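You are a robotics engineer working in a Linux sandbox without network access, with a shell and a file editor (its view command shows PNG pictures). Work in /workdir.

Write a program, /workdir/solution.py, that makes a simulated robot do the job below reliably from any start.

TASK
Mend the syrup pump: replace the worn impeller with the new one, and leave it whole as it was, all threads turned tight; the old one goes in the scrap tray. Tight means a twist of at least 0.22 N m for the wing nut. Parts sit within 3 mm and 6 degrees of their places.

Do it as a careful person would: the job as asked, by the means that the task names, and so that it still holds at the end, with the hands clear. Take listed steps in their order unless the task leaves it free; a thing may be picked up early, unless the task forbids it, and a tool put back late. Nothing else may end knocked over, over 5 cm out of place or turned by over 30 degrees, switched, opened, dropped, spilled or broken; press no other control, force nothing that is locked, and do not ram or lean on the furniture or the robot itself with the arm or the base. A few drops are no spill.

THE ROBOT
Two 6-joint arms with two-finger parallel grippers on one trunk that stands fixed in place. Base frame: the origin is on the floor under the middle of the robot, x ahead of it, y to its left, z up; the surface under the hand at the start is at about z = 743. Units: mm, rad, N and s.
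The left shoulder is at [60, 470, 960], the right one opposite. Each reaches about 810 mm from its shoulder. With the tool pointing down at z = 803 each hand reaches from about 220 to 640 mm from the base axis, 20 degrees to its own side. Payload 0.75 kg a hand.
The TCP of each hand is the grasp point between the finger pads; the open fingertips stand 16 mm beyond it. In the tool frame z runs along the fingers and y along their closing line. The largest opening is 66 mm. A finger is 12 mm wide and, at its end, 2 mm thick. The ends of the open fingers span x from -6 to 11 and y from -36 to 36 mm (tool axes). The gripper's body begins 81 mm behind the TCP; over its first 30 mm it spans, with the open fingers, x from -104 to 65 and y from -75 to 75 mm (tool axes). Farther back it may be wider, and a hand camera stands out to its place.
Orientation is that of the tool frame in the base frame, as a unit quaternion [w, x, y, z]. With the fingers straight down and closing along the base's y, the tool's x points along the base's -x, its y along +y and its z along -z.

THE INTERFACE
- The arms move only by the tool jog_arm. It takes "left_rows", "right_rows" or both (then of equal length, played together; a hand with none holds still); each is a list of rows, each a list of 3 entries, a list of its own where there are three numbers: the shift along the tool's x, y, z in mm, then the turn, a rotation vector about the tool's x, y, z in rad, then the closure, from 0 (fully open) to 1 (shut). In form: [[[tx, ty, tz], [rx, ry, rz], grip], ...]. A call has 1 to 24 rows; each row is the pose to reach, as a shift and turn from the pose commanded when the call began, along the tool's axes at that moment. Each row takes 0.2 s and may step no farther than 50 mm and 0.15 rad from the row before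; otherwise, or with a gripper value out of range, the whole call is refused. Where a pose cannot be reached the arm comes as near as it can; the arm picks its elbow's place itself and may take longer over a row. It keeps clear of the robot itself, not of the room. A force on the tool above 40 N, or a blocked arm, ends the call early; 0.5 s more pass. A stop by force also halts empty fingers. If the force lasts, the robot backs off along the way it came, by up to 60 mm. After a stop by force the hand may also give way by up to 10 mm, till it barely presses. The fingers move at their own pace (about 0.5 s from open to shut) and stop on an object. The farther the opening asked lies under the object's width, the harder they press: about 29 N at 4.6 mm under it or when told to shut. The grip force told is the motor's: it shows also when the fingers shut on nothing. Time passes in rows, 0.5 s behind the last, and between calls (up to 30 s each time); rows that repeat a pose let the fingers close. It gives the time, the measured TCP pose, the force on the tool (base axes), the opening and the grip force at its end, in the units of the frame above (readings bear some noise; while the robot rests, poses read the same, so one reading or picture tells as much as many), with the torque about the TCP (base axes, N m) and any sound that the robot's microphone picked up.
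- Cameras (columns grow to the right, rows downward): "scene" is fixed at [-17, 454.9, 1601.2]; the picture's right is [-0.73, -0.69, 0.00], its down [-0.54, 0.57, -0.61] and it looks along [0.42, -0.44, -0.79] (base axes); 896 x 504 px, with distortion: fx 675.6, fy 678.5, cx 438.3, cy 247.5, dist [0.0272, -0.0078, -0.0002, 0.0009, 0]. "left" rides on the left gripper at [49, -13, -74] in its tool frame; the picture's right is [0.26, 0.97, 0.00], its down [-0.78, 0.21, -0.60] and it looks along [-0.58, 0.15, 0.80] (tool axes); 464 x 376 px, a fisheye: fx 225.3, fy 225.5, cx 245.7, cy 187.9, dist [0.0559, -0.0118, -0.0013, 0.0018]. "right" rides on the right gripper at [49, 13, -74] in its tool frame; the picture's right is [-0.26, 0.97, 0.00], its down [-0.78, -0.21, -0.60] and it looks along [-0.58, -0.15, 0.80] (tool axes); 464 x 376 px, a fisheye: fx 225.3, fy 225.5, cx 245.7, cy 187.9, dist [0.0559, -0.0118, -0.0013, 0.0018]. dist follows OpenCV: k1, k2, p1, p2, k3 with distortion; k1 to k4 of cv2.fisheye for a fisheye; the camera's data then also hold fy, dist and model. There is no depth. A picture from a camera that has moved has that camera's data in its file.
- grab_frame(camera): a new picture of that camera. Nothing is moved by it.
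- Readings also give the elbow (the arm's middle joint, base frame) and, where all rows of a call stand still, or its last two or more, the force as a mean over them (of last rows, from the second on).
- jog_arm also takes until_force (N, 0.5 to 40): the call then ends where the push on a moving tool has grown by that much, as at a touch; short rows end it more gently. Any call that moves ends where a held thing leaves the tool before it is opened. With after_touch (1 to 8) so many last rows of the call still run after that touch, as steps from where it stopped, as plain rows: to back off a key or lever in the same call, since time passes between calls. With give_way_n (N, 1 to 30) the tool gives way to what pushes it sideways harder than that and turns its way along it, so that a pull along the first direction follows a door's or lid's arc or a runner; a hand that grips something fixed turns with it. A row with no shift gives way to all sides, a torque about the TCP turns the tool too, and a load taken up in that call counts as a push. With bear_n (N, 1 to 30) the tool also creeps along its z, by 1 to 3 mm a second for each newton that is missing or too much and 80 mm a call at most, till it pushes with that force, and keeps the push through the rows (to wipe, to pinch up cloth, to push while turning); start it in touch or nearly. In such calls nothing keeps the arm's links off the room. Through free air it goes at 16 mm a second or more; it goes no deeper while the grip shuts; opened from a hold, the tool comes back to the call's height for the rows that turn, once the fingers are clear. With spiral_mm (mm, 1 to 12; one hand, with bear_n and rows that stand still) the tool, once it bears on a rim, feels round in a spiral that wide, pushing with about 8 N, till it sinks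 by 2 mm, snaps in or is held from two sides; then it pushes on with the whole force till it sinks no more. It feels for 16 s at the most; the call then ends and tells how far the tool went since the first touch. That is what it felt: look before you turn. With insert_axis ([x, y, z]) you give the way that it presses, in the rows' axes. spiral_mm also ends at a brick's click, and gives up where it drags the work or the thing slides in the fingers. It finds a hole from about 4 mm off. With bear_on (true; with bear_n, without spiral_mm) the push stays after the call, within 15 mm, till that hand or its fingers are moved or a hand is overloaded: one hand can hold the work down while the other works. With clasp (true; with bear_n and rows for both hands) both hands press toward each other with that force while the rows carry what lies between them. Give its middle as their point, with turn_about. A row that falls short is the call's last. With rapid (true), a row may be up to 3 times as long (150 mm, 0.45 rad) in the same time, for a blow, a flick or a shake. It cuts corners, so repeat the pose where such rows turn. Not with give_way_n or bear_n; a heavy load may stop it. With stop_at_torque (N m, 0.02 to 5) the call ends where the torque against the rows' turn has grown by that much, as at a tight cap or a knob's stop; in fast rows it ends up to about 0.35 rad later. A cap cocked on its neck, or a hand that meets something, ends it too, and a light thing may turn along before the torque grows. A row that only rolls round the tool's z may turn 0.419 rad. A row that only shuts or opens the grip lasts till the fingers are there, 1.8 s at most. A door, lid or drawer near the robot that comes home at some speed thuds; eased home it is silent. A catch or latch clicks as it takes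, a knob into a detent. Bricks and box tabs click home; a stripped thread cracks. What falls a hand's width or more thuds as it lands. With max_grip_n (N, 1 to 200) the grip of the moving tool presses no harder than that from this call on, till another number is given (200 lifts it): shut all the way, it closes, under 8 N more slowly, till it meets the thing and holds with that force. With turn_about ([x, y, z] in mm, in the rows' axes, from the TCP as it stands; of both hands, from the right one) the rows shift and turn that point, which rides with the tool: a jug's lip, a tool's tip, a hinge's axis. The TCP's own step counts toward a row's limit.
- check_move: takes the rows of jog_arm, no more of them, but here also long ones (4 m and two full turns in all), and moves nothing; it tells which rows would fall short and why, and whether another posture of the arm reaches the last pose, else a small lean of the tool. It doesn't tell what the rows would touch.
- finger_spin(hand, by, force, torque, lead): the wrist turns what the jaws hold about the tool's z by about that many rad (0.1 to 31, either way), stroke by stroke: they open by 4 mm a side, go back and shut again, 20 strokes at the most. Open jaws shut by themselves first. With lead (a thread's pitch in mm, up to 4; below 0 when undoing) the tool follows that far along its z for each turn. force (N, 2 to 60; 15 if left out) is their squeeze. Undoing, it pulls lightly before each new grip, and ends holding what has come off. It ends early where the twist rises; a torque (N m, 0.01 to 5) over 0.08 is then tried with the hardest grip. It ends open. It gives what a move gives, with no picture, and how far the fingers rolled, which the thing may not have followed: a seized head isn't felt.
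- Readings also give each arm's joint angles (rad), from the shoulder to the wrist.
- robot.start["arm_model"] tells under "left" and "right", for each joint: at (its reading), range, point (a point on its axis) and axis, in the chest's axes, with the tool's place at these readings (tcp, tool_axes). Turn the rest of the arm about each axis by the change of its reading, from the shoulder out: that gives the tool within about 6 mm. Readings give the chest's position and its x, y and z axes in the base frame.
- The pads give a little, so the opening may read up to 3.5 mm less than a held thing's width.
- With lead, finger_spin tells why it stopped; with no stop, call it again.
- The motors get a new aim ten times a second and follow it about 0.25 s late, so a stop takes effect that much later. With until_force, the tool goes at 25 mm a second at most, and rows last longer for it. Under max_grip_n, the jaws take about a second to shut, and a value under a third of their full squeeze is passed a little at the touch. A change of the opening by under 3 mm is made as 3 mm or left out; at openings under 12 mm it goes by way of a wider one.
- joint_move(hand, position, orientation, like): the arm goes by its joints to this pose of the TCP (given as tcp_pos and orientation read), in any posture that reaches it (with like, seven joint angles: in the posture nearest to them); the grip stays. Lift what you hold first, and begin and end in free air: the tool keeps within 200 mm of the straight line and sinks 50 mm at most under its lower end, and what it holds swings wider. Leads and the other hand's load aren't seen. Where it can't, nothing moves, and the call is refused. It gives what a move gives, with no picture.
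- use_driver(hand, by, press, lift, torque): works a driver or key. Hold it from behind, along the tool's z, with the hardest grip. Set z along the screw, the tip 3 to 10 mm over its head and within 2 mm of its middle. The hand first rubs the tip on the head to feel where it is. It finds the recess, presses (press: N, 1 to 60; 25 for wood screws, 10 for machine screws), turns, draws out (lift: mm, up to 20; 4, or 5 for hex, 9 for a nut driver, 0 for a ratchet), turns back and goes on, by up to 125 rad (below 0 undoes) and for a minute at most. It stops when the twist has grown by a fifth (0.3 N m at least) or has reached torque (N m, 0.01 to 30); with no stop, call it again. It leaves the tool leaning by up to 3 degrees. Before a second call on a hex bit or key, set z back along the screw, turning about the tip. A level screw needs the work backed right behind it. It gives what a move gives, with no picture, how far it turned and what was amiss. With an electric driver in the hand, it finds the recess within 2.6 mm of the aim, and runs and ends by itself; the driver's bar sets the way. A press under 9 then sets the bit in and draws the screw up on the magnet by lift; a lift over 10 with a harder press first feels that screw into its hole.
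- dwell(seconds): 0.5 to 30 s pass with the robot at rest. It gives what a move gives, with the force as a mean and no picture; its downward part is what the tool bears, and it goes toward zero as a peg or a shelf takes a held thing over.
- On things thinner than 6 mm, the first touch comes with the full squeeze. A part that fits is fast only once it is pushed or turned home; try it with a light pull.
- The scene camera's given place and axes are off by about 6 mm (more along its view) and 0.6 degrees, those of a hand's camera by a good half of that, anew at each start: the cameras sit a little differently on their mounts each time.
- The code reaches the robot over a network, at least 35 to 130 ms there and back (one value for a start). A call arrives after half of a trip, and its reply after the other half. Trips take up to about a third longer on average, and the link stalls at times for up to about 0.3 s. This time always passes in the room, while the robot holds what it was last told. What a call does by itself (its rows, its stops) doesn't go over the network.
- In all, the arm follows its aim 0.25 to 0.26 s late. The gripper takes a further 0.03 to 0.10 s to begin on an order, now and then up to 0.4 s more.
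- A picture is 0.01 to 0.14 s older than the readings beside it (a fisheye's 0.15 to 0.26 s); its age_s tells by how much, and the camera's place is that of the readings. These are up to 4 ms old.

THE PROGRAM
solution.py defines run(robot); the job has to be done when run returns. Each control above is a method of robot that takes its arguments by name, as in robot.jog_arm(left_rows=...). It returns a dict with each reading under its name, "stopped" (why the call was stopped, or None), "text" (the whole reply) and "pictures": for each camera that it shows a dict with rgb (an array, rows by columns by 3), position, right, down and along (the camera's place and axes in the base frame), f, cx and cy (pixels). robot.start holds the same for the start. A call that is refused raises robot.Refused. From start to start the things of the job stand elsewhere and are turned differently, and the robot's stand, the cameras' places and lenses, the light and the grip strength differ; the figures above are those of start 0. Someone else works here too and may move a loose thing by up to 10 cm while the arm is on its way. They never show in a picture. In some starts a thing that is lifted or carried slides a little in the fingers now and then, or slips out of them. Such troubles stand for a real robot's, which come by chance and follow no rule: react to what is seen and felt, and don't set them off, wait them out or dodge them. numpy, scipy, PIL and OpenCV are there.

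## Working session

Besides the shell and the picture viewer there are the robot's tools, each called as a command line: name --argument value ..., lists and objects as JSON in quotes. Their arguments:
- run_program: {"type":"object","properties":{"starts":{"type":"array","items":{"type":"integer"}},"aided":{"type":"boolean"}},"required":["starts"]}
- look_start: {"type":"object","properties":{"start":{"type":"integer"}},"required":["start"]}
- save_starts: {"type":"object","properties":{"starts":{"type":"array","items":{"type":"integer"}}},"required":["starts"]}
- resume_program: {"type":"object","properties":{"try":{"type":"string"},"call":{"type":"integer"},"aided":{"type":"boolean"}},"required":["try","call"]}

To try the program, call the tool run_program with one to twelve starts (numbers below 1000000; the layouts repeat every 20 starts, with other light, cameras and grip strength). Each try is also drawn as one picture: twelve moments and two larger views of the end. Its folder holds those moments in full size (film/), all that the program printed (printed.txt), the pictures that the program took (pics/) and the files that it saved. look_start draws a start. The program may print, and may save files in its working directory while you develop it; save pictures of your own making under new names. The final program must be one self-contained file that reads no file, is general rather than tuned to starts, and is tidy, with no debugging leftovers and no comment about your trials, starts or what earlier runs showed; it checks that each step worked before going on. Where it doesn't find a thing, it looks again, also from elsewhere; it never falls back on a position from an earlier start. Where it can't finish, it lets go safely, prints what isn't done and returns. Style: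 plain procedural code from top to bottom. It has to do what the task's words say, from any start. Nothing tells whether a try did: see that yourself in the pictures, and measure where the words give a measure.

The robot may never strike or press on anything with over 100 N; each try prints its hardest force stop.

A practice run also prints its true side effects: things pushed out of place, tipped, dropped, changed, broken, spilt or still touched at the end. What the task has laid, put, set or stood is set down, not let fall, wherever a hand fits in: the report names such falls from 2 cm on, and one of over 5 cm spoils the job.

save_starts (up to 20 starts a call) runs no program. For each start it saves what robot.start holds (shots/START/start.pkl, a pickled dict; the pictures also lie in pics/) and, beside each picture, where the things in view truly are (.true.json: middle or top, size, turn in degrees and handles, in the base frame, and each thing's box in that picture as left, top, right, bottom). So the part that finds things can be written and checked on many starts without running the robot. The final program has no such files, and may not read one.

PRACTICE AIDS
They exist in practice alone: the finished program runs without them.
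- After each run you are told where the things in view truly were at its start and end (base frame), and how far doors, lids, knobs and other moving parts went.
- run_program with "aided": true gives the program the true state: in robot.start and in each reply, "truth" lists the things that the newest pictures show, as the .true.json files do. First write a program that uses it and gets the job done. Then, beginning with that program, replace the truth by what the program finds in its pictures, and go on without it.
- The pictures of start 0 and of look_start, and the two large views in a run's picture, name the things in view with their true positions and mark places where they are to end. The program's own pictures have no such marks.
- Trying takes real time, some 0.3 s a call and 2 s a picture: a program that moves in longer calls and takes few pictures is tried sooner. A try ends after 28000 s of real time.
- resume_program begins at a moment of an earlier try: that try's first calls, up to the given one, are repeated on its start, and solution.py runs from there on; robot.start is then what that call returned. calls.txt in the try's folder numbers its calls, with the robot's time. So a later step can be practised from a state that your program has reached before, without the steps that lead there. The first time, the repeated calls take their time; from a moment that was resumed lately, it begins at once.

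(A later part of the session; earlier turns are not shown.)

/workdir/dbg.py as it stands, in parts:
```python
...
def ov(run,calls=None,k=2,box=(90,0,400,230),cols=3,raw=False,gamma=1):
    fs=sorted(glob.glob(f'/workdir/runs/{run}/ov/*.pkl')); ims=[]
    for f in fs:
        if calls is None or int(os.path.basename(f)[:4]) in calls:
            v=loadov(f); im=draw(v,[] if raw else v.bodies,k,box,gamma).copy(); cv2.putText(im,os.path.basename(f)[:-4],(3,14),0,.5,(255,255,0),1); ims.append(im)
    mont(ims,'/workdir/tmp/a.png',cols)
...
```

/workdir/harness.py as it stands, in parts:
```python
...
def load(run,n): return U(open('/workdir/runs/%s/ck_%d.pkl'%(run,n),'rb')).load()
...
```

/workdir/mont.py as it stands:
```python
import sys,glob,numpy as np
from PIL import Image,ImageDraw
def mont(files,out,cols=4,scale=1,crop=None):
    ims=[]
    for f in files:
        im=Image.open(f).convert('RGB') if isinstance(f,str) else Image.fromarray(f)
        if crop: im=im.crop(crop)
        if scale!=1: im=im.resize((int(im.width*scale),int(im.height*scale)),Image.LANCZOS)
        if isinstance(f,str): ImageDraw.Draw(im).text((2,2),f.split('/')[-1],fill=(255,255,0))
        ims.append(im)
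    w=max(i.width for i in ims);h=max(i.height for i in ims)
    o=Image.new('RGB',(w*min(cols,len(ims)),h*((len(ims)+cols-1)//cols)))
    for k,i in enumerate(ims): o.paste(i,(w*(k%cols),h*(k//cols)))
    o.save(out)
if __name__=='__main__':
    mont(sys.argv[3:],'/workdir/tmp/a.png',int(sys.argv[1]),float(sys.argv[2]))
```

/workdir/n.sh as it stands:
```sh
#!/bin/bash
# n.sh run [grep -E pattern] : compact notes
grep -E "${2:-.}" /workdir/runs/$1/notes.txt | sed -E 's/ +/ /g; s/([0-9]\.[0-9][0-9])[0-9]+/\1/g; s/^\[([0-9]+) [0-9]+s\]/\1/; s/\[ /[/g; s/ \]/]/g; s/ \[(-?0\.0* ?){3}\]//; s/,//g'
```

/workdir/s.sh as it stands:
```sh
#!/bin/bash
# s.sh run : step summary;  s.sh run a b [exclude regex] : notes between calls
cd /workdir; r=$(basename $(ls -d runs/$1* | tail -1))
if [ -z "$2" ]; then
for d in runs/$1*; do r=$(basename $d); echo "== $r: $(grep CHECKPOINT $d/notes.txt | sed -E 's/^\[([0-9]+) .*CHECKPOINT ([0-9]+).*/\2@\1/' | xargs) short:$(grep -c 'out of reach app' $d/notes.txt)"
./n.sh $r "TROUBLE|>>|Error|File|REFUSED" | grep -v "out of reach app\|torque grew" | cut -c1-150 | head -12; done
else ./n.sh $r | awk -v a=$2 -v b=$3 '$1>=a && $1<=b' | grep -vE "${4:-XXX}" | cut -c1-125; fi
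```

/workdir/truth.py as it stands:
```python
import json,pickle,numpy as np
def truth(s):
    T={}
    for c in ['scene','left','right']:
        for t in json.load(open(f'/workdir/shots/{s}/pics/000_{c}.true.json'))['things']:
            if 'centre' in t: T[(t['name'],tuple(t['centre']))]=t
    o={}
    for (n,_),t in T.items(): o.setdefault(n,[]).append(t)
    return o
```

run_program --starts '[40,53,57,48,50,31,32,35,36,22,29,46]'

```text
start 40: the program ran to its end; ended at 1331 s after 800 calls; force stops 0; side effects: none; picture: runs/030_start40/film.png
truly, at the start (base frame, mm): syrup pump middle [386.0, 30.0, 802.0], turned -135.0 degrees; new impeller middle [403.0, -369.0, 774.0], turned 15.0 degrees; pump cover middle [360.0, 56.0, 861.0], turned -135.0 degrees; wing nut middle [395.0, 22.0, 864.0], turned 71.0 degrees; wing nut middle [366.0, 127.0, 865.0], turned -155.0 degrees; wing nut middle [289.0, 50.0, 864.0], turned -135.0 degrees; scrap tray top [399.0, 278.0, 747.0], turned -95.0 degrees; spares board middle [364.0, -323.0, 747.0], turned -79.0 degrees; scrap tray middle [399.0, 278.0, 755.0], turned -95.0 degrees; pump leaflet middle [723.0, -12.0, 874.0], turned -93.0 degrees
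truly, at the end (base frame, mm): syrup pump middle [386.0, 30.0, 802.0], turned -135.0 degrees; pump cover middle [361.0, 56.0, 861.0], turned -135.0 degrees; wing nut middle [395.0, 22.0, 864.0], turned -92.0 degrees; wing nut middle [367.0, 127.0, 864.0], turned 105.0 degrees; wing nut middle [289.0, 50.0, 864.0], turned -86.0 degrees; worn impeller middle [401.0, 280.0, 770.0], turned -109.0 degrees; scrap tray top [399.0, 277.0, 747.0], turned -95.0 degrees; drip insert middle [267.0, 508.0, 755.0], turned -80.0 degrees; spares board middle [364.0, -323.0, 747.0], turned -79.0 degrees; scrap tray middle [399.0, 277.0, 755.0], turned -95.0 degrees

start 53: the program ran to its end; ended at 1290 s after 777 calls; force stops 0; side effects: none; picture: runs/030_start53/film.png
truly, at the start (base frame, mm): syrup pump middle [324.0, -250.0, 800.0], turned -115.0 degrees; new impeller middle [356.0, -638.0, 775.0], turned -104.0 degrees; pump cover middle [293.0, -236.0, 856.0], turned -115.0 degrees; wing nut middle [335.0, -255.0, 858.0], turned -115.0 degrees; wing nut middle [275.0, -171.0, 859.0], turned 61.0 degrees; wing nut middle [232.0, -264.0, 859.0], turned -162.0 degrees; scrap tray top [515.0, 13.0, 749.0], turned -91.0 degrees; drip insert middle [343.0, 305.0, 756.0], turned -87.0 degrees; spares board middle [349.0, -567.0, 749.0], turned -96.0 degrees; pump leaflet middle [692.0, -316.0, 871.0], turned -92.0 degrees
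truly, at the end (base frame, mm): syrup pump middle [323.0, -250.0, 800.0], turned -114.0 degrees; new impeller middle [279.0, -230.0, 834.0], turned 6.0 degrees; pump cover middle [291.0, -236.0, 855.0], turned -114.0 degrees; wing nut middle [333.0, -255.0, 858.0], turned -64.0 degrees; wing nut middle [273.0, -171.0, 858.0], turned 150.0 degrees; wing nut middle [231.0, -265.0, 858.0], turned -40.0 degrees; worn impeller middle [525.0, 14.0, 771.0], turned -96.0 degrees; scrap tray top [515.0, 13.0, 749.0], turned -91.0 degrees; spares board middle [349.0, -567.0, 749.0], turned -96.0 degrees; drip insert middle [343.0, 305.0, 756.0], turned -87.0 degrees

start 57: the program ran to its end; ended at 1446 s after 887 calls; force stops 0; side effects: none; picture: runs/030_start57/film.png
truly, at the start (base frame, mm): syrup pump middle [410.0, 72.0, 784.0], turned -109.0 degrees; new impeller middle [432.0, -194.0, 758.0], turned 113.0 degrees; pump cover middle [378.0, 83.0, 838.0], turned -109.0 degrees; wing nut middle [420.0, 69.0, 841.0], turned -109.0 degrees; wing nut middle [354.0, 144.0, 841.0], turned -1.0 degrees; wing nut middle [322.0, 49.0, 842.0], turned -174.0 degrees; scrap tray top [450.0, 300.0, 734.0], turned -72.0 degrees; scrap tray middle [450.0, 300.0, 742.0], turned -72.0 degrees; drip insert middle [294.0, 517.0, 743.0], turned -76.0 degrees; deli cup middle [700.0, 325.0, 767.0], turned 6.0 degrees
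truly, at the end (base frame, mm): syrup pump middle [410.0, 72.0, 784.0], turned -109.0 degrees; pump cover middle [378.0, 83.0, 838.0], turned -109.0 degrees; wing nut middle [420.0, 69.0, 841.0], turned 140.0 degrees; wing nut middle [354.0, 144.0, 841.0], turned -40.0 degrees; wing nut middle [322.0, 50.0, 841.0], turned -33.0 degrees; worn impeller middle [456.0, 302.0, 755.0], turned -80.0 degrees; scrap tray top [451.0, 299.0, 734.0], turned -72.0 degrees; spares board middle [445.0, -304.0, 734.0], turned -77.0 degrees; scrap tray middle [451.0, 299.0, 742.0], turned -72.0 degrees

start 48: the program ran to its end; ended at 1351 s after 831 calls; force stops 0; side effects: none; picture: runs/030_start48/film.png
truly, at the start (base frame, mm): syrup pump middle [425.0, -175.0, 791.0], turned -79.0 degrees; new impeller middle [440.0, -535.0, 765.0], turned -31.0 degrees; pump cover middle [390.0, -182.0, 849.0], turned -79.0 degrees; wing nut middle [437.0, -172.0, 854.0], turned -177.0 degrees; wing nut middle [335.0, -138.0, 854.0], turned -173.0 degrees; wing nut middle [356.0, -243.0, 853.0], turned -139.0 degrees; scrap tray top [496.0, 105.0, 737.0], turned -106.0 degrees; scrap tray middle [496.0, 105.0, 745.0], turned -106.0 degrees; drip insert middle [361.0, 325.0, 746.0], turned -83.0 degrees; spares board middle [439.0, -502.0, 738.0], turned -90.0 degrees
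truly, at the end (base frame, mm): syrup pump middle [425.0, -175.0, 791.0], turned -79.0 degrees; new impeller middle [375.0, -184.0, 826.0], turned 42.0 degrees; pump cover middle [389.0, -182.0, 849.0], turned -79.0 degrees; wing nut middle [436.0, -172.0, 852.0], turned -116.0 degrees; wing nut middle [335.0, -138.0, 852.0], turned 94.0 degrees; wing nut middle [355.0, -243.0, 852.0], turned -82.0 degrees; worn impeller middle [500.0, 109.0, 760.0], turned -46.0 degrees; scrap tray top [497.0, 105.0, 737.0], turned -107.0 degrees; spares board middle [439.0, -501.0, 738.0], turned -90.0 degrees

start 50: the program ran to its end; ended at 1404 s after 863 calls; force stops 0; side effects: none; picture: runs/030_start50/film.png
truly, at the start (base frame, mm): syrup pump middle [401.0, -183.0, 791.0], turned -74.0 degrees; new impeller middle [449.0, -413.0, 762.0], turned -61.0 degrees; pump cover middle [365.0, -193.0, 851.0], turned -74.0 degrees; wing nut middle [413.0, -179.0, 856.0], turned -84.0 degrees; wing nut middle [305.0, -152.0, 853.0], turned -74.0 degrees; wing nut middle [336.0, -259.0, 853.0], turned -74.0 degrees; scrap tray top [482.0, 102.0, 735.0], turned -110.0 degrees; scrap tray middle [482.0, 102.0, 743.0], turned -110.0 degrees; spares board middle [413.0, -475.0, 735.0], turned -99.0 degrees
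truly, at the end (base frame, mm): syrup pump middle [401.0, -183.0, 791.0], turned -74.0 degrees; new impeller middle [351.0, -197.0, 827.0], turned -14.0 degrees; pump cover middle [366.0, -194.0, 851.0], turned -74.0 degrees; wing nut middle [413.0, -180.0, 853.0], turned 51.0 degrees; wing nut middle [305.0, -153.0, 853.0], turned -169.0 degrees; wing nut middle [336.0, -259.0, 853.0], turned 172.0 degrees; worn impeller middle [489.0, 104.0, 758.0], turned -44.0 degrees; scrap tray top [484.0, 100.0, 735.0], turned -110.0 degrees; spares board middle [413.0, -475.0, 735.0], turned -99.0 degrees

start 31: the program ran to its end; ended at 1381 s after 841 calls; force stops 0; side effects: none; picture: runs/030_start31/film.png
truly, at the start (base frame, mm): syrup pump middle [416.0, -119.0, 799.0], turned -67.0 degrees; new impeller middle [273.0, -428.0, 774.0], turned 104.0 degrees; pump cover middle [385.0, -132.0, 854.0], turned -67.0 degrees; wing nut middle [426.0, -114.0, 856.0], turned -67.0 degrees; wing nut middle [326.0, -103.0, 857.0], turned -165.0 degrees; wing nut middle [366.0, -195.0, 857.0], turned -93.0 degrees; scrap tray top [421.0, 126.0, 749.0], turned -75.0 degrees; scrap tray middle [421.0, 126.0, 758.0], turned -75.0 degrees; pump leaflet middle [680.0, -252.0, 884.0], turned -95.0 degrees; drip insert middle [360.0, 349.0, 757.0], turned -88.0 degrees; spares board middle [332.0, -512.0, 749.0], turned -104.0 degrees
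truly, at the end (base frame, mm): syrup pump middle [416.0, -119.0, 799.0], turned -67.0 degrees; new impeller middle [373.0, -138.0, 832.0], turned 114.0 degrees; pump cover middle [385.0, -132.0, 853.0], turned -66.0 degrees; wing nut middle [426.0, -115.0, 856.0], turned -118.0 degrees; wing nut middle [326.0, -103.0, 856.0], turned 70.0 degrees; wing nut middle [366.0, -196.0, 856.0], turned -25.0 degrees; worn impeller middle [424.0, 129.0, 770.0], turned -32.0 degrees; scrap tray top [422.0, 124.0, 749.0], turned -75.0 degrees; spares board middle [332.0, -512.0, 749.0], turned -104.0 degrees; drip insert middle [360.0, 349.0, 757.0], turned -88.0 degrees

start 32: the program ran to its end; ended at 1395 s after 851 calls; force stops 0; side effects: none; picture: runs/030_start32/film.png
truly, at the start (base frame, mm): syrup pump middle [387.0, -183.0, 803.0], turned -151.0 degrees; new impeller middle [431.0, -503.0, 777.0], turned 106.0 degrees; pump cover middle [370.0, -153.0, 858.0], turned -151.0 degrees; wing nut middle [392.0, -193.0, 860.0], turned -151.0 degrees; wing nut middle [394.0, -91.0, 860.0], turned -151.0 degrees; wing nut middle [305.0, -140.0, 860.0], turned -151.0 degrees; scrap tray top [428.0, 70.0, 752.0], turned -78.0 degrees; scrap tray middle [428.0, 70.0, 761.0], turned -78.0 degrees; spares board middle [373.0, -554.0, 752.0], turned -99.0 degrees; drip insert middle [372.0, 310.0, 761.0], turned -86.0 degrees
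truly, at the end (base frame, mm): syrup pump middle [387.0, -183.0, 803.0], turned -151.0 degrees; pump cover middle [370.0, -153.0, 858.0], turned -152.0 degrees; wing nut middle [392.0, -193.0, 860.0], turned 174.0 degrees; wing nut middle [394.0, -91.0, 860.0], turned -175.0 degrees; wing nut middle [305.0, -140.0, 860.0], turned -171.0 degrees; worn impeller middle [433.0, 68.0, 774.0], turned -122.0 degrees; scrap tray top [429.0, 69.0, 752.0], turned -78.0 degrees; spares board middle [373.0, -554.0, 752.0], turned -99.0 degrees; drip insert middle [372.0, 310.0, 761.0], turned -86.0 degrees

start 35: the program ran to its end; ended at 1271 s after 803 calls; force stops 0; side effects: none; picture: runs/030_start35/film.png
truly, at the start (base frame, mm): syrup pump middle [343.0, -161.0, 789.0], turned -126.0 degrees; new impeller middle [314.0, -487.0, 761.0], turned 3.0 degrees; pump cover middle [314.0, -139.0, 848.0], turned -126.0 degrees; wing nut middle [353.0, -168.0, 852.0], turned 163.0 degrees; wing nut middle [309.0, -68.0, 852.0], turned 146.0 degrees; wing nut middle [244.0, -157.0, 851.0], turned -126.0 degrees; scrap tray top [445.0, 79.0, 734.0], turned -74.0 degrees; scrap tray middle [445.0, 79.0, 742.0], turned -74.0 degrees; drip insert middle [357.0, 319.0, 742.0], turned -88.0 degrees; pump leaflet middle [652.0, -319.0, 865.0], turned -94.0 degrees; spares board middle [340.0, -546.0, 734.0], turned -91.0 degrees; deli cup middle [714.0, 47.0, 767.0], turned -6.0 degrees
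truly, at the end (base frame, mm): syrup pump middle [343.0, -161.0, 789.0], turned -126.0 degrees; new impeller middle [302.0, -131.0, 825.0], turned 54.0 degrees; pump cover middle [313.0, -140.0, 848.0], turned -126.0 degrees; wing nut middle [353.0, -168.0, 851.0], turned 103.0 degrees; wing nut middle [309.0, -68.0, 851.0], turned 115.0 degrees; wing nut middle [244.0, -157.0, 851.0], turned 116.0 degrees; worn impeller middle [453.0, 78.0, 757.0], turned -103.0 degrees; scrap tray top [447.0, 77.0, 734.0], turned -74.0 degrees; spares board middle [340.0, -546.0, 734.0], turned -91.0 degrees

start 36: the program ran to its end; ended at 249 s after 147 calls; force stops 0; side effects: none; picture: runs/030_start36/film.png
truly, at the start (base frame, mm): syrup pump middle [357.0, -81.0, 792.0], turned -88.0 degrees; new impeller middle [310.0, -363.0, 765.0], turned 54.0 degrees; pump cover middle [322.0, -82.0, 848.0], turned -88.0 degrees; wing nut middle [369.0, -80.0, 852.0], turned 161.0 degrees; wing nut middle [276.0, -31.0, 851.0], turned -88.0 degrees; wing nut middle [280.0, -136.0, 851.0], turned -88.0 degrees; scrap tray top [352.0, 133.0, 740.0], turned -113.0 degrees; spares board middle [284.0, -331.0, 739.0], turned -89.0 degrees; scrap tray middle [352.0, 133.0, 749.0], turned -113.0 degrees; pump leaflet middle [659.0, -201.0, 874.0], turned -81.0 degrees; drip insert middle [274.0, 410.0, 748.0], turned -85.0 degrees
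truly, at the end (base frame, mm): syrup pump middle [357.0, -81.0, 792.0], turned -88.0 degrees; new impeller middle [310.0, -363.0, 765.0], turned 54.0 degrees; pump cover middle [322.0, -82.0, 848.0], turned -88.0 degrees; wing nut middle [390.0, -170.0, 743.0], turned 92.0 degrees; wing nut middle [276.0, -31.0, 851.0], turned -88.0 degrees; wing nut middle [280.0, -136.0, 851.0], turned -88.0 degrees; scrap tray top [352.0, 133.0, 740.0], turned -113.0 degrees; spares board middle [284.0, -331.0, 739.0], turned -89.0 degrees
Gave up: a wing nut doesn't show on its stud. Not done: take off wing nut 1; take off wing nut 2; take off wing nut 3; take off the cover; find the worn impeller; bring the worn impeller within reach of the tray; put the worn impeller in the scrap tray; put the new impeller on the shaft; press the new impeller home; put the cover on; turn wing nut 1 tight; turn wing nut 2 tight; turn wing nut 3 tight; see that the pump is whole.

start 22: the program ran to its end; ended at 1321 s after 812 calls; force stops 0; side effects: none; picture: runs/030_start22/film.png
truly, at the start (base frame, mm): syrup pump middle [384.0, -166.0, 797.0], turned -124.0 degrees; new impeller middle [469.0, -484.0, 771.0], turned -36.0 degrees; pump cover middle [355.0, -146.0, 853.0], turned -124.0 degrees; wing nut middle [393.0, -172.0, 857.0], turned 84.0 degrees; wing nut middle [349.0, -80.0, 857.0], turned -17.0 degrees; wing nut middle [291.0, -164.0, 857.0], turned 95.0 degrees; scrap tray top [419.0, 96.0, 746.0], turned -93.0 degrees; scrap tray middle [419.0, 96.0, 755.0], turned -93.0 degrees; spares board middle [364.0, -517.0, 746.0], turned -103.0 degrees; pump leaflet middle [698.0, -299.0, 873.0], turned -99.0 degrees; drip insert middle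 [359.0, 321.0, 754.0], turned -88.0 degrees
truly, at the end (base frame, mm): syrup pump middle [384.0, -166.0, 797.0], turned -124.0 degrees; pump cover middle [355.0, -146.0, 853.0], turned -124.0 degrees; wing nut middle [393.0, -172.0, 856.0], turned -13.0 degrees; wing nut middle [291.0, -164.0, 856.0], turned 156.0 degrees; worn impeller middle [425.0, 96.0, 768.0], turned -98.0 degrees; scrap tray top [421.0, 94.0, 746.0], turned -93.0 degrees; spares board middle [364.0, -518.0, 746.0], turned -103.0 degrees; drip insert middle [359.0, 321.0, 754.0], turned -88.0 degrees

start 29: the program ran to its end; ended at 1300 s after 817 calls; force stops 5, the hardest at 64 N; side effects: none; picture: runs/030_start29/film.png
truly, at the start (base frame, mm): syrup pump middle [389.0, -125.0, 796.0], turned -85.0 degrees; new impeller middle [457.0, -437.0, 770.0], turned 17.0 degrees; pump cover middle [354.0, -129.0, 854.0], turned -85.0 degrees; wing nut middle [401.0, -124.0, 857.0], turned -150.0 degrees; wing nut middle [304.0, -80.0, 857.0], turned 43.0 degrees; wing nut middle [314.0, -186.0, 857.0], turned 94.0 degrees; scrap tray top [488.0, 65.0, 743.0], turned -99.0 degrees; scrap tray middle [488.0, 65.0, 752.0], turned -99.0 degrees; drip insert middle [378.0, 310.0, 752.0], turned -86.0 degrees
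truly, at the end (base frame, mm): syrup pump middle [388.0, -126.0, 796.0], turned -84.0 degrees; pump cover middle [352.0, -130.0, 854.0], turned -85.0 degrees; wing nut middle [400.0, -125.0, 856.0], turned 26.0 degrees; wing nut middle [303.0, -82.0, 856.0], turned 35.0 degrees; wing nut middle [288.0, -580.0, 754.0], turned 131.0 degrees; worn impeller middle [495.0, 64.0, 766.0], turned -56.0 degrees; scrap tray top [486.0, 67.0, 743.0], turned -99.0 degrees; spares board middle [406.0, -523.0, 743.0], turned -97.0 degrees; drip insert middle [378.0, 310.0, 752.0], turned -86.0 degrees
Gave up: stopped in row 7 (right hand): the force on the tool passed its limit at 49 N (the readings are from after the stop); the commanded pose is now the measured one. Not done: turn wing nut 3 tight; see that the pump is whole.

start 46: the program ran to its end; ended at 1282 s after 756 calls; force stops 0; side effects: none; picture: runs/030_start46/film.png
truly, at the start (base frame, mm): syrup pump middle [388.0, -187.0, 807.0], turned -119.0 degrees; new impeller middle [500.0, -397.0, 781.0], turned 161.0 degrees; pump cover middle [356.0, -170.0, 865.0], turned -119.0 degrees; wing nut middle [398.0, -193.0, 869.0], turned 164.0 degrees; wing nut middle [343.0, -101.0, 868.0], turned -119.0 degrees; wing nut middle [291.0, -195.0, 868.0], turned -21.0 degrees; scrap tray top [472.0, 147.0, 754.0], turned -76.0 degrees; scrap tray middle [472.0, 147.0, 763.0], turned -76.0 degrees; drip insert middle [304.0, 367.0, 762.0], turned -76.0 degrees; spares board middle [454.0, -452.0, 754.0], turned -80.0 degrees
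truly, at the end (base frame, mm): syrup pump middle [388.0, -187.0, 807.0], turned -119.0 degrees; pump cover middle [356.0, -170.0, 865.0], turned -119.0 degrees; wing nut middle [398.0, -193.0, 868.0], turned 93.0 degrees; wing nut middle [291.0, -195.0, 868.0], turned -73.0 degrees; worn impeller middle [478.0, 152.0, 777.0], turned -86.0 degrees; scrap tray top [474.0, 146.0, 754.0], turned -76.0 degrees; spares board middle [454.0, -452.0, 754.0], turned -80.0 degrees; drip insert middle [304.0, 367.0, 762.0], turned -76.0 degrees
```

```bash
cd /workdir; ./s.sh 030 | grep -v ">>" | cut -c1-170; ./s.sh 030_start36 100 147 "settle" | cut -c1-150
```

```text
== 030_start22: 0@0 1@19 2@39 3@49 4@122 5@233 6@330 7@371 8@374 9@424 10@451 11@485 12@502 13@540 14@629 15@722 16@809 99@811 short:0
== 030_start29: 0@0 1@19 2@39 3@49 4@130 5@223 6@291 7@329 8@332 9@400 10@432 11@474 12@493 13@553 14@683 15@776 99@816 short:0
288 TROUBLE take_off_nut stopped in row 5 (right hand): the held thing left the tool; the commanded pose is now the measured one
507 TROUBLE put_on_cover stopped in row 5 (right hand): the held thing left the tool; the commanded pose is now the measured one
795 TROUBLE put_on_nut stopped in row 20 (left hand): the force on the tool passed its limit at 40 N (the readings are from after the stop); the comma
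801 TROUBLE put_on_nut stopped in row 24 (right hand): the force on the tool passed its limit at 44 N (the readings are from after the stop); the comm
805 TROUBLE put_on_nut stopped in row 7 (right hand): the force on the tool passed its limit at 52 N (the readings are from after the stop); the comma
809 TROUBLE put_on_nut stopped in row 7 (right hand): the force on the tool passed its limit at 64 N (the readings are from after the stop); the comma
== 030_start31: 0@0 1@19 2@39 3@49 4@133 5@226 6@304 7@337 8@340 9@394 10@422 11@457 12@474 13@514 14@627 15@736 16@838 99@840 short:0
== 030_start32: 0@0 1@19 2@39 3@49 4@146 5@258 6@358 7@395 8@398 9@442 10@473 11@509 12@530 13@571 14@660 15@761 16@848 99@850 short:0
== 030_start35: 0@0 1@19 2@39 3@49 4@127 5@214 6@305 7@342 8@345 9@395 10@425 11@457 12@473 13@516 14@609 15@707 16@798 99@802 short:0
== 030_start36: 0@0 1@19 2@39 3@49 99@146 short:0
123 TROUBLE take_off_nut a wing nut doesn't show on its stud
128 TROUBLE take_off_nut a wing nut doesn't show on its stud
133 TROUBLE take_off_nut a wing nut doesn't show on its stud
138 TROUBLE take_off_nut a wing nut doesn't show on its stud
143 TROUBLE take_off_nut a wing nut doesn't show on its stud
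== 030_start40: 0@0 1@19 2@40 3@57 4@139 5@214 6@296 7@336 8@339 9@343 10@409 11@448 12@471 13@510 14@617 15@710 16@797 99@799 short:0
== 030_start46: 0@0 1@19 2@43 3@53 4@118 5@210 6@281 7@315 8@317 9@360 10@387 11@414 12@433 13@477 14@583 15@677 16@752 99@755 short:0
== 030_start48: 0@0 1@19 2@39 3@49 4@122 5@194 6@269 7@308 8@311 9@365 10@406 11@444 12@465 13@507 14@606 15@698 16@826 99@830 short:0
== 030_start50: 0@0 1@20 2@40 3@50 4@118 5@212 6@314 7@351 8@353 9@408 10@444 11@477 12@492 13@530 14@640 15@751 16@860 99@862 short:0
== 030_start53: 0@0 1@19 2@39 3@49 4@127 5@216 6@289 7@326 8@329 9@380 10@410 11@442 12@458 13@489 14@580 15@682 16@772 99@776 short:0
== 030_start57: 0@0 1@19 2@40 3@57 4@152 5@244 6@322 7@358 8@361 9@365 10@416 11@447 12@476 13@519 14@663 15@778 16@884 99@886 short:0
453 TROUBLE press_impeller_home stopped in row 2 (left hand): the held thing left the tool; the commanded pose is now the measured one
702 TROUBLE put_on_nut a wing nut doesn't show on its stud
100 anchor 0.67 [2. -1. 1. -2. -0. -4.]
100 nut 0.99 0.60 [0.41 0.23 4.86 -0.00 0.00 0.50]
103 shut wing nut 13.20 29.90
104 rolled 3.59 13.20 [-7.4 -8.4 3.4] [0.14 0.06 -0.06]
107 anchor 0.51 [2. -1. 1. -3. 0. -0.]
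107 nut 1.00 0.58 [0.12 -0.12 5.12 0.00 0. 0.98]
108 shut wing nut 14.00 30.20
109 rolled 5.87 14.00 [-2.9 -3.3 1.7] [0.13 -0.07 -0.04]
112 anchor 0.67 [3. -0. 1. -2. -4. -2.]
112 nut 0.99 0.63 [0.30 0.30 4.29 -0.00 0.00 0.56]
113 shut wing nut 13.00 29.90
114 rolled 3.54 13.00 [1.3 -0.5 2.2] [-0.15 0.12 -0.03]
117 anchor 0.51 [1. 2. -1. -3. -1. 3.]
117 nut 1.00 0.60 [0.58 -0.30 4.13 0.00 0.00 1.02]
119 shut wing nut 14.00 30.10
120 rolled 5.87 14.00 [3.4 5.3 -0.2] [-0.06 0.04 -0.07]
123 anchor 0.73 [2. -0. 1. -2. -1. 1.]
123 nut 0.00 0.12 [-0.17 -0.16 -1.44 0. -0. 0.33]
123 TROUBLE take_off_nut a wing nut doesn't show on its stud
128 anchor 0.66 [2. 0. 2. -4. -1. 5.]
128 nut 0.00 0.12 [-0.09 -0.01 -0.48 0. -0. -0.05]
128 TROUBLE take_off_nut a wing nut doesn't show on its stud
133 anchor 0.66 [2. -0. 1. -3. -1. 4.]
133 nut 0.00 0.10 [-0.05 0.23 4.78 -0. -0. 0.00]
133 TROUBLE take_off_nut a wing nut doesn't show on its stud
138 anchor 0.64 [2. 1. 2. -3. -1. 3.]
138 nut 0.00 0.11 [0.03 0.15 -0.57 -0. 0. 0.37]
138 TROUBLE take_off_nut a wing nut doesn't show on its stud
143 anchor 0.67 [2. 0. 2. -3. -1. 3.]
143 nut 0.00 0.09 [-0.10 -0.20 0.77 0. -0. -0.00]
143 TROUBLE take_off_nut a wing nut doesn't show on its stud
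146 CHECKPOINT 99 end
```

```bash
cd /workdir && ./s.sh 030_start29 | grep -v ">>" | head -1;  ./s.sh 030_start29 715 817 "anchor" | cut -c1-130 | head -90
```

```text
== 030_start29: 0@0 1@19 2@39 3@49 4@130 5@223 6@291 7@329 8@332 9@400 10@432 11@474 12@493 13@553 14@683 15@776 99@816 short:0
715 nut 0.99 0.68 [0.50 0.30 5.93 0.00 0. 2.19]
716 settle 1 [0.2 0.3 -0.2 -0.7 0.5 -1.7]
717 shut wing nut 13.30 26.40
721 nut 1.00 0.69 [-0.11 0.12 5.63 -0.00 -0.00 1.86]
723 settle 2 [0.1 -0.7 -1. -0.8 -0. -0.2]
724 shut wing nut 14.10 25.40
728 nut 1.00 0.70 [0.48 0.00 4.19 0.00 0.00 2.59]
729 settle 1 [-0. 0.6 -0.9 0.5 -0.3 -1.7]
730 shut wing nut 13.30 26.10
734 nut 0.98 0.61 [-0.11 0.50 3.59 -0.00 0. 1.88]
734 settle 0 [-0.6 -0.5 0.4 0.3 -0. -0.1]
735 shut wing nut 14.10 26.60
739 nut 1.00 0.66 [0.36 0.1 3.02 0.00 0. 2.59]
743 settle 4 [-0.6 -0.5 -0.2 -0.9 -0.9 -2.]
744 shut wing nut 13.30 25.80
748 nut 0.98 0.68 [-0.14 0.42 2.08 -0.00 -0. 1.86]
749 settle 1 [-0. 0.3 1.1 1.4 -0.3 -1.5]
750 shut wing nut 14.10 25.40
751 slow 0 0.03 14.10 -1.17
752 slow 0 0.05 13.30 0.62
753 slow 0 0.02 13.30 2.43
754 slow 0 0.05 13.30 2.86
757 nut 1.00 0.62 [0.15 0.21 2.08 0.00 0.00 2.58]
758 settle 1 [-0.1 0.7 0.4 -0.1 0.4 1.]
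759 shut wing nut 13.30 25.70
760 slow 0 0.04 13.30 0.83
761 slow 0 0.04 13.30 2.63
762 slow 0 0.09 13.30 2.86
765 nut 0.98 0.71 [-0.00 0.36 0.88 -0.00 -0. 1.88]
765 settle 0 [0.1 -0.3 1.2 0.4 -0.2 0.6]
766 shut wing nut 14.10 26.00
767 slow 0 0.01 14.10 -1.16
768 slow 0 0.28 13.30 0.62
769 >> jog_arm {'stopped': 'stopped in row 11 (right hand): the torque grew by the amount asked; the commanded pose is now th
769 slow 5 0.13 13.30 0.83
770 slow 4 0.31 13.30 0.83
771 slow 3 0.43 13.30 0.84
772 slow 2 0.51 13.70 0.86
775 nut 1.00 0.61 [-0.29 0.55 0.75 -0.00 -0. 1.55]
776 CHECKPOINT 15 turn wing nut 3 tight
778 see wing nut 0.24 0.25 [5.41 -3.56 -0.12 0.00 0. 0.11]
782 merit 0.12 [339. -27. 742.74]
782 merit 0.32 [318. -15. 742.74]
782 merit 0.22 [282. -36. 742.74]
782 merit 0.16 [303. -24. 742.74]
782 merit 0.15 [315. -24. 742.74]
782 find wing nut [(array([337. -27. 741.]) 0.32) (array([318. -14. 744.]) 0.19) (array([283. -36. 743.]) 0.27) (array([305. 
784 see wing nut 0.11 0.20 [-11.17 -11.82 -2.99 -0. 0.00 -0.13]
788 merit 0.37 [294. -591. 742.74]
788 merit 0.30 [282. -591. 742.74]
788 merit 0.22 [276. -570. 742.74]
788 merit 0.21 [288. -597. 742.74]
788 merit 0.39 [294. -591. 742.74]
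788 merit 0.32 [279. -588. 742.74]
788 merit 0.26 [285. -594. 742.74]
788 merit 0.24 [279. -570. 742.74]
788 find wing nut [(array([294. -591. 742.]) 0.21) (array([282. -592. 744.]) 0.19) (array([279. -569. 742.]) 0.15) (array([29
794 merit 0.38 [519. 66. 742.74]
794 merit 0.31 [507. 42. 742.74]
794 merit 0.24 [504. 81. 742.74]
794 merit 0.20 [282. -141. 742.74]
794 find wing nut [(array([519. 66. 743.]) 0.17) (array([509. 41. 745.]) 0.2) (array([504. 82. 743.]) 0.16) (array([283. -142
795 >> jog_arm {'stopped': 'stopped in row 20 (left hand): the force on the tool passed its limit at 40 N (the readings are f
795 TROUBLE put_on_nut stopped in row 20 (left hand): the force on the tool passed its limit at 40 N (the readings are from a
801 >> jog_arm {'stopped': 'stopped in row 24 (right hand): the force on the tool passed its limit at 44 N (the readings are 
801 TROUBLE put_on_nut stopped in row 24 (right hand): the force on the tool passed its limit at 44 N (the readings are from 
805 >> jog_arm {'stopped': 'stopped in row 7 (right hand): the force on the tool passed its limit at 52 N (the readings are f
805 TROUBLE put_on_nut stopped in row 7 (right hand): the force on the tool passed its limit at 52 N (the readings are from a
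809 >> jog_arm {'stopped': 'stopped in row 7 (right hand): the force on the tool passed its limit at 64 N (the readings are f
809 TROUBLE put_on_nut stopped in row 7 (right hand): the force on the tool passed its limit at 64 N (the readings are from a
813 >> jog_arm {'stopped': 'stopped in row 7 (right hand): the force on the tool passed its limit at 49 N (the readings are f
813 TROUBLE put_on_nut stopped in row 7 (right hand): the force on the tool passed its limit at 49 N (the readings are from a
816 CHECKPOINT 99 end
```

```bash
cd /workdir && ./s.sh 030_start29 280 292 "anchor" | cut -c1-130; ./s.sh 030_start29 493 530 "anchor|settle" | cut -c1-130; ./s.sh 030_start36 49 100 "anchor|settle|shut" | cut -c1-130;  ./s.sh 030_start57 447 456 | cut -c1-130; ./s.sh 030_start57 690 712 | cut -c1-130
```

```text
280 nut 0.99 0.64 [-0.17 -0.62 7.27 0. -0.00 2.95]
281 settle 1 [-0.4 -0.8 -1.1 -0.3 0.8 -0.]
282 shut wing nut 14.10 25.40
283 rolled 5.83 14.10 [0.3 2.7 -0.5] [0.07 -0.11 0.0]
284 slide 0.00 0 [-0.3 -0.5 -6.1] [-0.9 1.2 -4.7]
285 slide 1.90 0 [-0.5 -0.7 -3.6] [0.1 1.4 -5.5]
286 slide 2.60 0 [0.3 -0.4 0.4] [1.1 2.3 -4.1]
288 >> jog_arm {'stopped': 'stopped in row 5 (right hand): the held thing left the tool; the commanded pose is now the measur
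288 TROUBLE take_off_nut stopped in row 5 (right hand): the held thing left the tool; the commanded pose is now the measured 
291 CHECKPOINT 6 take off the cover
493 seat new impeller 0.58 [-0.33 -0.48 1.23 0.00 -0.00 -0.00]
493 CHECKPOINT 12 put the cover on
496 see cover 0.74 0.74 [0.92 -0.73 -1.75 -0. 0. -0.02]
499 see cover 0.66 0.66 [-0.31 0.33 0.47 0. 0. -0.00]
505 shut cover 34.00 25.90
507 >> jog_arm {'stopped': 'stopped in row 5 (right hand): the held thing left the tool; the commanded pose is now the measur
507 TROUBLE put_on_cover stopped in row 5 (right hand): the held thing left the tool; the commanded pose is now the measured 
512 see cover 0.09 0.09 [0.66 -4.42 0.66 0.01 0.00 0.02]
516 merit 0.69 [366. -555. 742.74]
516 merit 0.24 [357. -555. 742.74]
516 merit 0.23 [285. -582. 742.74]
516 merit 0.23 [366. -564. 742.74]
516 merit 0.74 [366. -555. 742.74]
516 merit 0.23 [366. -546. 742.74]
516 merit 0.19 [357. -552. 742.74]
516 merit 0.17 [375. -549. 742.74]
516 find cover [(array([366. -556. 743.]) 0.75) (array([357. -555. 743.]) 0.19) (array([287. -581. 743.]) 0.13) (array([366. 
518 see cover 0.80 0.80 [-1.16 0.96 1.05 -0.00 0.00 0.00]
520 see cover 0.68 0.68 [-0.42 0.45 0.33 -0.00 -0. -0.00]
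522 shut cover 34.00 25.80
526 held 0.61 [0.46 0.18 0.91 0.00 -0.00 -0.00]
530 held 0.64 [-0.21 -0.00 0.19 0.00 0.00 -0.]
49 merit 0.65 [306. -366. 741.48]
49 merit 0.20 [300. -372. 741.48]
49 merit 0.16 [384. -243. 741.48]
49 merit 0.15 [288. -360. 741.48]
49 merit 0.20 [582. -360. 741.48]
49 merit 0.19 [381. -189. 741.48]
49 merit 0.18 [366. -195. 741.48]
49 merit 0.17 [573. -363. 741.48]
49 find new impeller [(array([306. -367. 745.]) 0.67) (array([301. -371. 742.]) 0.29) (array([384. -243. 741.]) 0.08) (array(
49 CHECKPOINT 3 take off wing nut 1
51 nut 0.99 0.53 [0.06 0.27 1.61 0. 0.00 2.77]
56 nut 0.88 0.63 [0.23 0.06 0.69 0. 0.00 2.77]
63 rolled 4.47 13.20 [-3.7 -3.9 9.4] [0.07 -0.01 -0.1]
66 nut 1.00 0.59 [-0.04 -0.25 1.37 0.00 0. 1.00]
69 rolled 5.87 13.80 [4.0 5.5 8.3] [-0.23 0.09 -0.01]
72 nut 0.99 0.56 [0.03 0.19 2.40 -0.00 -0. 0.44]
75 rolled 3.66 13.20 [-0.3 -0.1 10.0] [-0.14 0.11 -0.1]
78 nut 1.00 0.59 [0.03 -0.29 2.69 0.00 0. 0.98]
81 rolled 5.87 14.00 [3.0 5.1 8.1] [-0.11 0.0 -0.05]
84 nut 0.99 0.62 [0.36 0.23 3.64 -0.00 0.00 0.55]
87 rolled 3.55 13.00 [1.4 1.1 8.2] [-0.16 0.22 -0.05]
90 nut 1.00 0.56 [-0.09 -0.29 4.02 0.00 0. 0.98]
97 rolled 5.87 13.80 [3.5 5.3 -0.3] [0.05 0.1 -0.06]
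100 nut 0.99 0.60 [0.41 0.23 4.86 -0.00 0.00 0.50]
447 CHECKPOINT 11 press the new impeller home
452 anchor 0.70 [1. 1. 0. -0. -1. -1.]
452 seat new impeller 0.43 [0.15 0.46 14.28 -0.02 0.00 0.01]
453 >> jog_arm {'stopped': 'stopped in row 2 (left hand): the held thing left the tool; the commanded pose is now the measure
453 TROUBLE press_impeller_home stopped in row 2 (left hand): the held thing left the tool; the commanded pose is now the mea
690 slide 0.00 1 [0.1 0. 6.1] [2.2 -2.6 13.2]
691 start [-0.67 -0.16 7.39] [0.6 -0.6 5.6] 0.09 13.30
692 slide 0.00 0 [-0. 0.1 -8.1] [-0.1 -1.1 -5.5]
693 slide 2.60 0 [-0. 0.1 -8.1] [-2.6 1.0 -10.9]
694 slide 4.50 0 [-0. 0.1 -8.1] [0.3 -1.4 -11.2]
695 slide 6.20 0 [-0. 0.1 -8.1] [3.5 -2.2 -11.1]
696 slide 8.00 0 [-0. 0.1 -8.1] [6.0 -6.7 -9.9]
697 slide 10.50 0 [-0. 0.1 -8.1] [6.3 -6.5 -14.2]
698 slide 9.20 1 [0. 0.1 -8.1] [3.0 -3.3 -13.0]
702 anchor 0.43 [-3. -2. -3. 0. 10. -12.]
702 nut 0.80 0.21 [0.15 0.09 -0.51 0. 0. 1.09]
702 TROUBLE put_on_nut a wing nut doesn't show on its stud
707 anchor 0.52 [4. 1. 2. -6. -4. 4.]
707 nut 1.00 0.66 [0.31 0.09 5.28 -0. 0.00 0.78]
710 settle 2 [0.2 -0.2 -0.2 -0.1 -0.1 0.9]
711 anchor 0.45 [-0. 1. -0. 1. 0. 2.]
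711 nut 0.89 0.64 [0.33 -0.34 5.73 0. 0. 0.79]
712 settle 1 [-0.5 -0.1 -0.2 0.9 -0.4 -0.5]
```

```bash
cd /workdir && python -c "
import dbg; dbg.ov('030_start36',[52,94,100,107,112,117,123],2,(130,30,380,230),3)"; ls runs/030_start36/ov | tr '\n' ' '
```

```text
0009_001.pkl 0011_002.pkl 0013_003.pkl 0015_004.pkl 0017_005.pkl 0019_006.pkl 0029_007.pkl 0031_008.pkl 0033_009.pkl 0035_010.pkl 0037_011.pkl 0039_012.pkl 0051_013.pkl 0056_014.pkl 0066_015.pkl 0072_016.pkl 0078_017.pkl 0084_018.pkl 0090_019.pkl 0100_020.pkl 0107_021.pkl 0112_022.pkl 0117_023.pkl 0123_024.pkl 0128_025.pkl 0133_026.pkl 0138_027.pkl 0143_028.pkl 
```

View /workdir/tmp/a.png

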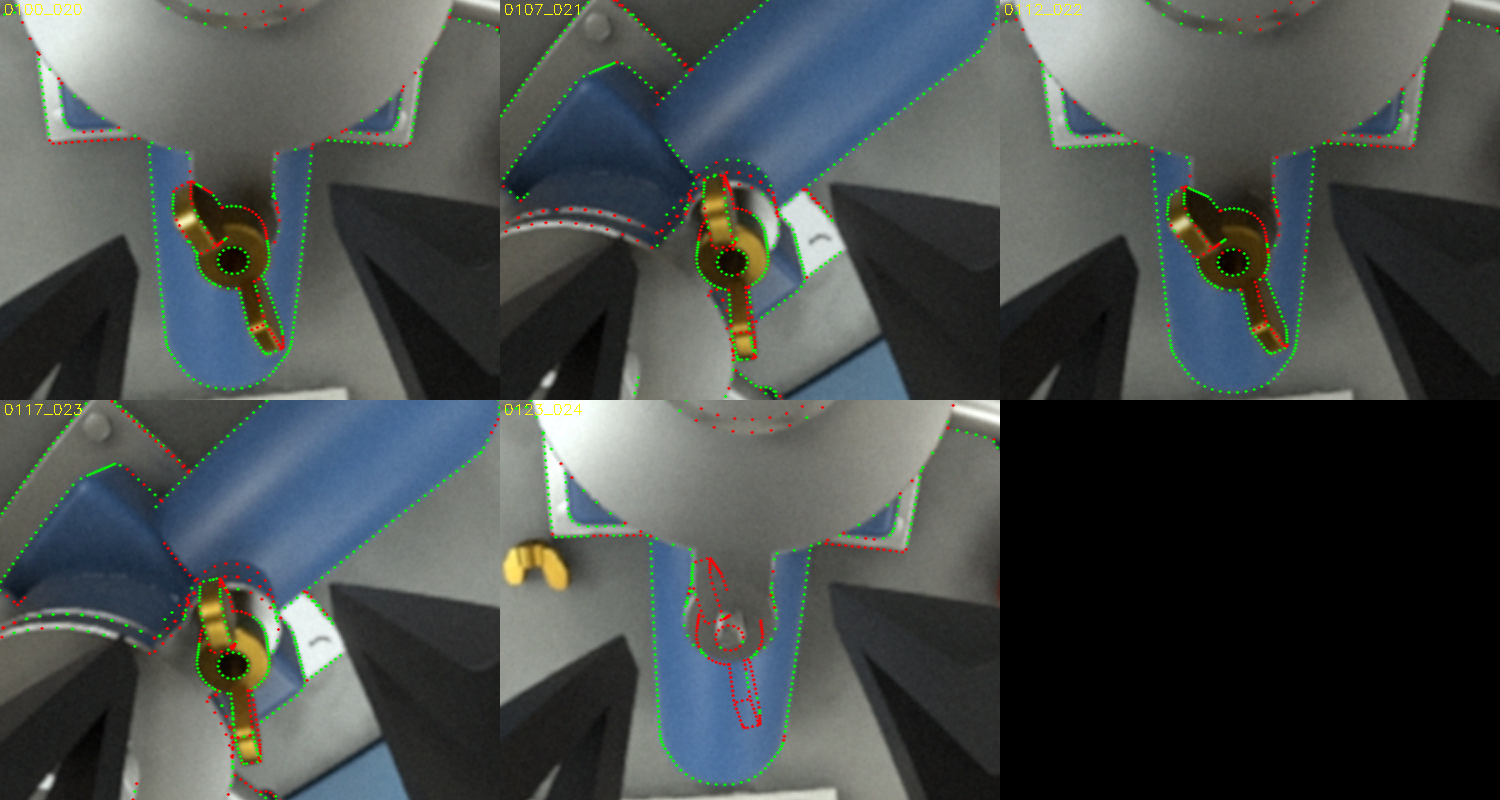

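```bash
cd /workdir && ls runs/030_start29/pics | tail -32 | tr '\n' ' '; python - <<'E'
import pickle,numpy as np
L=pickle.load(open('runs/030_start29/log.pkl','rb'))
for k in [*range(286,292),*range(505,510),*range(776,817)]:
    n,a,r=L[k]
    if 'right_tcp_pos' in r: print(k,[x[:5] for x in a],len(list(a.values())[0]),r['left_tcp_pos'],r['right_tcp_pos'],r['right_grip_width'],r['left_ft_force'] if 'left_rows' in a else r['right_ft_force'],(r['stopped'] or '')[:20],r.get('sound',''))
print(L[288][2]['text'][:1500])
E
```

```text
780_right.json 780_right.png 787_right.json 787_right.png 793_right.json 793_right.png 798_right.json 798_right.png 807_right.json 807_right.png 817_right.json 817_right.png 825_right.json 825_right.png 835_right.json 835_right.png 838_right.json 838_right.png 840_right.json 840_right.png 843_right.json 843_right.png 845_right.json 845_right.png 847_right.json 847_right.png 849_right.json 849_right.png 853_left.json 853_left.png 855_left.json 855_left.png 286 ['right'] 2 [323.6, 564.6, 1047.0] [312.3, -185.9, 880.7] 14.1 [1.1, 2.3, -4.1]  
287 ['right'] 2 [323.6, 564.6, 1047.0] [312.0, -186.3, 881.2] 14.1 [-0.5, -0.2, -5.0]  
288 ['right'] 6 [323.6, 564.6, 1047.1] [310.9, -187.5, 906.3] 0.0 [-2.2, -2.5, -1.9] stopped in row 5 (ri 
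289 ['right'] 2 [323.6, 564.6, 1047.1] [311.2, -187.7, 906.3] 0.0 [0.7, 0.6, -2.5]  
290 ['right'] 1 [323.6, 564.6, 1047.1] [311.5, -187.5, 906.3] 55.9 [2.0, 1.2, -2.5]  
291 ['right'] 7 [323.6, 564.6, 1047.1] [309.3, -188.3, 936.5] 55.9 [-1.6, -1.4, -5.7]  
505 ['right'] 1 [322.3, 567.7, 1046.6] [373.9, -549.0, 776.7] 34.0 [2.2, 0.3, -0.8]  
506 ['right'] 6 [322.3, 567.7, 1046.6] [368.7, -547.6, 799.3] 34.0 [0.1, 0.0, -12.0]  
507 ['right'] 24 [322.3, 567.7, 1046.6] [371.1, -546.5, 916.1] 0.0 [2.7, -0.6, 1.0] stopped in row 5 (ri 
508 ['right'] 2 [322.3, 567.7, 1046.6] [371.2, -546.5, 916.1] 0.0 [1.7, 0.6, 0.4]  
509 ['right'] 1 [322.3, 567.7, 1046.6] [371.0, -547.0, 916.1] 55.9 [0.7, -0.9, 0.8]  
776 ['right'] 6 [322.2, 567.7, 1046.6] [298.9, -83.0, 895.4] 45.5 [-0.5, -1.0, -6.3]  
777 ['right'] 10 [322.2, 567.7, 1046.6] [308.7, -183.1, 955.4] 40.3 [6.4, 7.0, 0.7]  
779 ['right'] 9 [322.2, 567.7, 1046.6] [286.1, -186.0, 988.7] 40.3 [4.6, 4.5, -1.0]  
781 ['right'] 8 [322.2, 567.7, 1046.6] [354.0, -190.0, 986.5] 40.3 [-7.2, -5.9, -3.0]  
783 ['right'] 19 [322.2, 567.7, 1046.6] [327.1, -41.4, 816.0] 40.7 [2.8, 3.2, 4.4]  
785 ['right'] 24 [322.2, 567.7, 1046.6] [286.9, -381.0, 989.8] 40.3 [7.8, 2.6, 1.3]  
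787 ['right'] 8 [322.2, 567.7, 1046.6] [353.9, -386.9, 986.2] 40.3 [-7.8, -0.4, -3.0]  
789 ['right'] 10 [322.2, 567.7, 1046.6] [329.7, -554.6, 1042.5] 40.3 [0.5, 1.1, -5.7]  
790 ['left_'] 24 [355.9, 90.1, 994.7] [329.5, -554.8, 1042.6] 40.3 [-7.7, 11.2, -4.4]  
791 ['left_'] 7 [299.5, 22.0, 987.2] [329.5, -554.8, 1042.6] 40.3 [-3.4, 6.1, -0.7]  
793 ['left_'] 8 [362.1, 26.0, 987.3] [329.5, -554.8, 1042.6] 40.3 [-10.7, 16.6, -6.0]  
795 ['left_'] 21 [269.5, -68.4, 835.1] [329.4, -555.0, 1042.6] 40.3 [4.7, -14.6, 6.6] stopped in row 20 (l 
796 ['left_'] 2 [269.4, -68.5, 836.3] [329.4, -555.0, 1042.6] 40.3 [-0.3, 1.9, -1.6]  
797 ['left_'] 1 [262.5, -70.8, 835.9] [329.4, -555.0, 1042.6] 40.3 [-3.8, 3.6, 2.1]  
798 ['left_'] 8 [266.9, -60.8, 873.8] [329.4, -555.0, 1042.6] 40.3 [1.1, -3.4, -3.7]  
799 ['left_'] 24 [401.1, 483.5, 1026.4] [329.4, -555.0, 1042.6] 40.3 [8.2, 0.0, 0.7]  
800 ['left_'] 7 [336.2, 564.3, 1041.4] [329.4, -555.0, 1042.6] 40.3 [8.7, 2.2, 1.4]  
801 ['right'] 24 [335.9, 564.6, 1041.6] [278.6, -137.7, 864.5] 40.3 [-1.6, 0.1, 4.0] stopped in row 24 (r 
802 ['right'] 2 [335.9, 564.5, 1041.6] [278.6, -137.7, 864.5] 40.3 [-2.4, -3.3, 2.1]  
803 ['right'] 1 [335.9, 564.5, 1041.6] [276.7, -137.7, 864.9] 55.9 [-5.7, -3.2, 3.8]  
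804 ['right'] 8 [335.9, 564.5, 1041.6] [276.9, -139.5, 905.0] 56.2 [-0.8, -0.9, -6.1]  
805 ['right'] 11 [335.9, 564.6, 1041.6] [282.7, -138.3, 863.9] 40.0 [-1.6, -1.2, 6.6] stopped in row 7 (ri 
806 ['right'] 2 [335.9, 564.5, 1041.6] [282.6, -138.4, 863.9] 40.0 [-4.6, -5.1, 4.7]  
807 ['right'] 1 [335.9, 564.5, 1041.6] [280.1, -137.0, 864.3] 54.8 [-6.0, -1.8, 5.5]  
808 ['right'] 8 [335.9, 564.5, 1041.6] [281.0, -139.1, 902.1] 55.9 [-0.1, 0.3, -5.6]  
809 ['right'] 11 [335.9, 564.6, 1041.6] [284.3, -136.3, 863.9] 40.7 [-2.2, -1.0, 5.8] stopped in row 7 (ri 
810 ['right'] 2 [335.9, 564.5, 1041.6] [284.2, -136.4, 863.9] 40.7 [-3.1, -1.3, 5.2]  
811 ['right'] 1 [335.9, 564.5, 1041.6] [280.7, -135.3, 864.4] 54.4 [-7.3, -4.7, 3.8]  
812 ['right'] 8 [335.9, 564.5, 1041.6] [283.0, -137.6, 902.1] 55.9 [0.0, 0.0, -5.7]  
813 ['right'] 11 [335.9, 564.5, 1041.6] [283.9, -137.2, 863.8] 40.3 [-2.2, -3.2, 5.6] stopped in row 7 (ri 
814 ['right'] 2 [335.9, 564.5, 1041.6] [283.8, -137.2, 863.8] 40.3 [-3.1, -2.4, 5.2]  
815 ['right'] 1 [335.9, 564.5, 1041.6] [280.8, -135.5, 864.7] 55.1 [-4.3, 1.4, 8.5]  
816 ['right'] 8 [335.9, 564.5, 1041.6] [282.7, -138.4, 902.7] 56.2 [-0.9, -1.9, -6.5]  
time_s: 449.5
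left_tcp_pos: [323.6, 564.6, 1047.1]
left_orientation: [-0.016, -0.017, 1.0, -0.005]
left_ft_force: [1.5, 0.5, -0.3]
left_ft_torque: [0.07, -0.08, 0.0]
left_grip_width: 65.9
left_finger_force: 0.1
left_joint angles: [-0.344, -0.237, 0.0, 1.869, -0.002, 1.545, -0.311]
left_elbow: [48.0, 466.1, 1266.1]
right_tcp_pos: [310.9, -187.5, 906.3]
right_orientation: [-0.027, 0.955, 0.295, -0.007]
right_ft_force: [-2.2, -2.5, -1.9]
right_ft_torque: [0.13, -0.22, -0.02]
right_grip_width: 0.0
right_finger_force: 20.0
right_joint angles: [0.817, 0.171, 0.0, 1.885, 0.061, 1.072, -2.953]
right_elbow: [135.0, -390.1, 1245.9]
right joints allow a turn about the tool's z of: [5.934, 0.0]
chest position: [-0.1, 0.1, 959.9]
chest axes: [[1.0, 0.0, 0.0], [0.0, 1.0, 0.0], [0.0, 0.0, 1.0]]
stopped in row 5 (right hand): the held thing left the tool; the commanded pose is now the measured one
```

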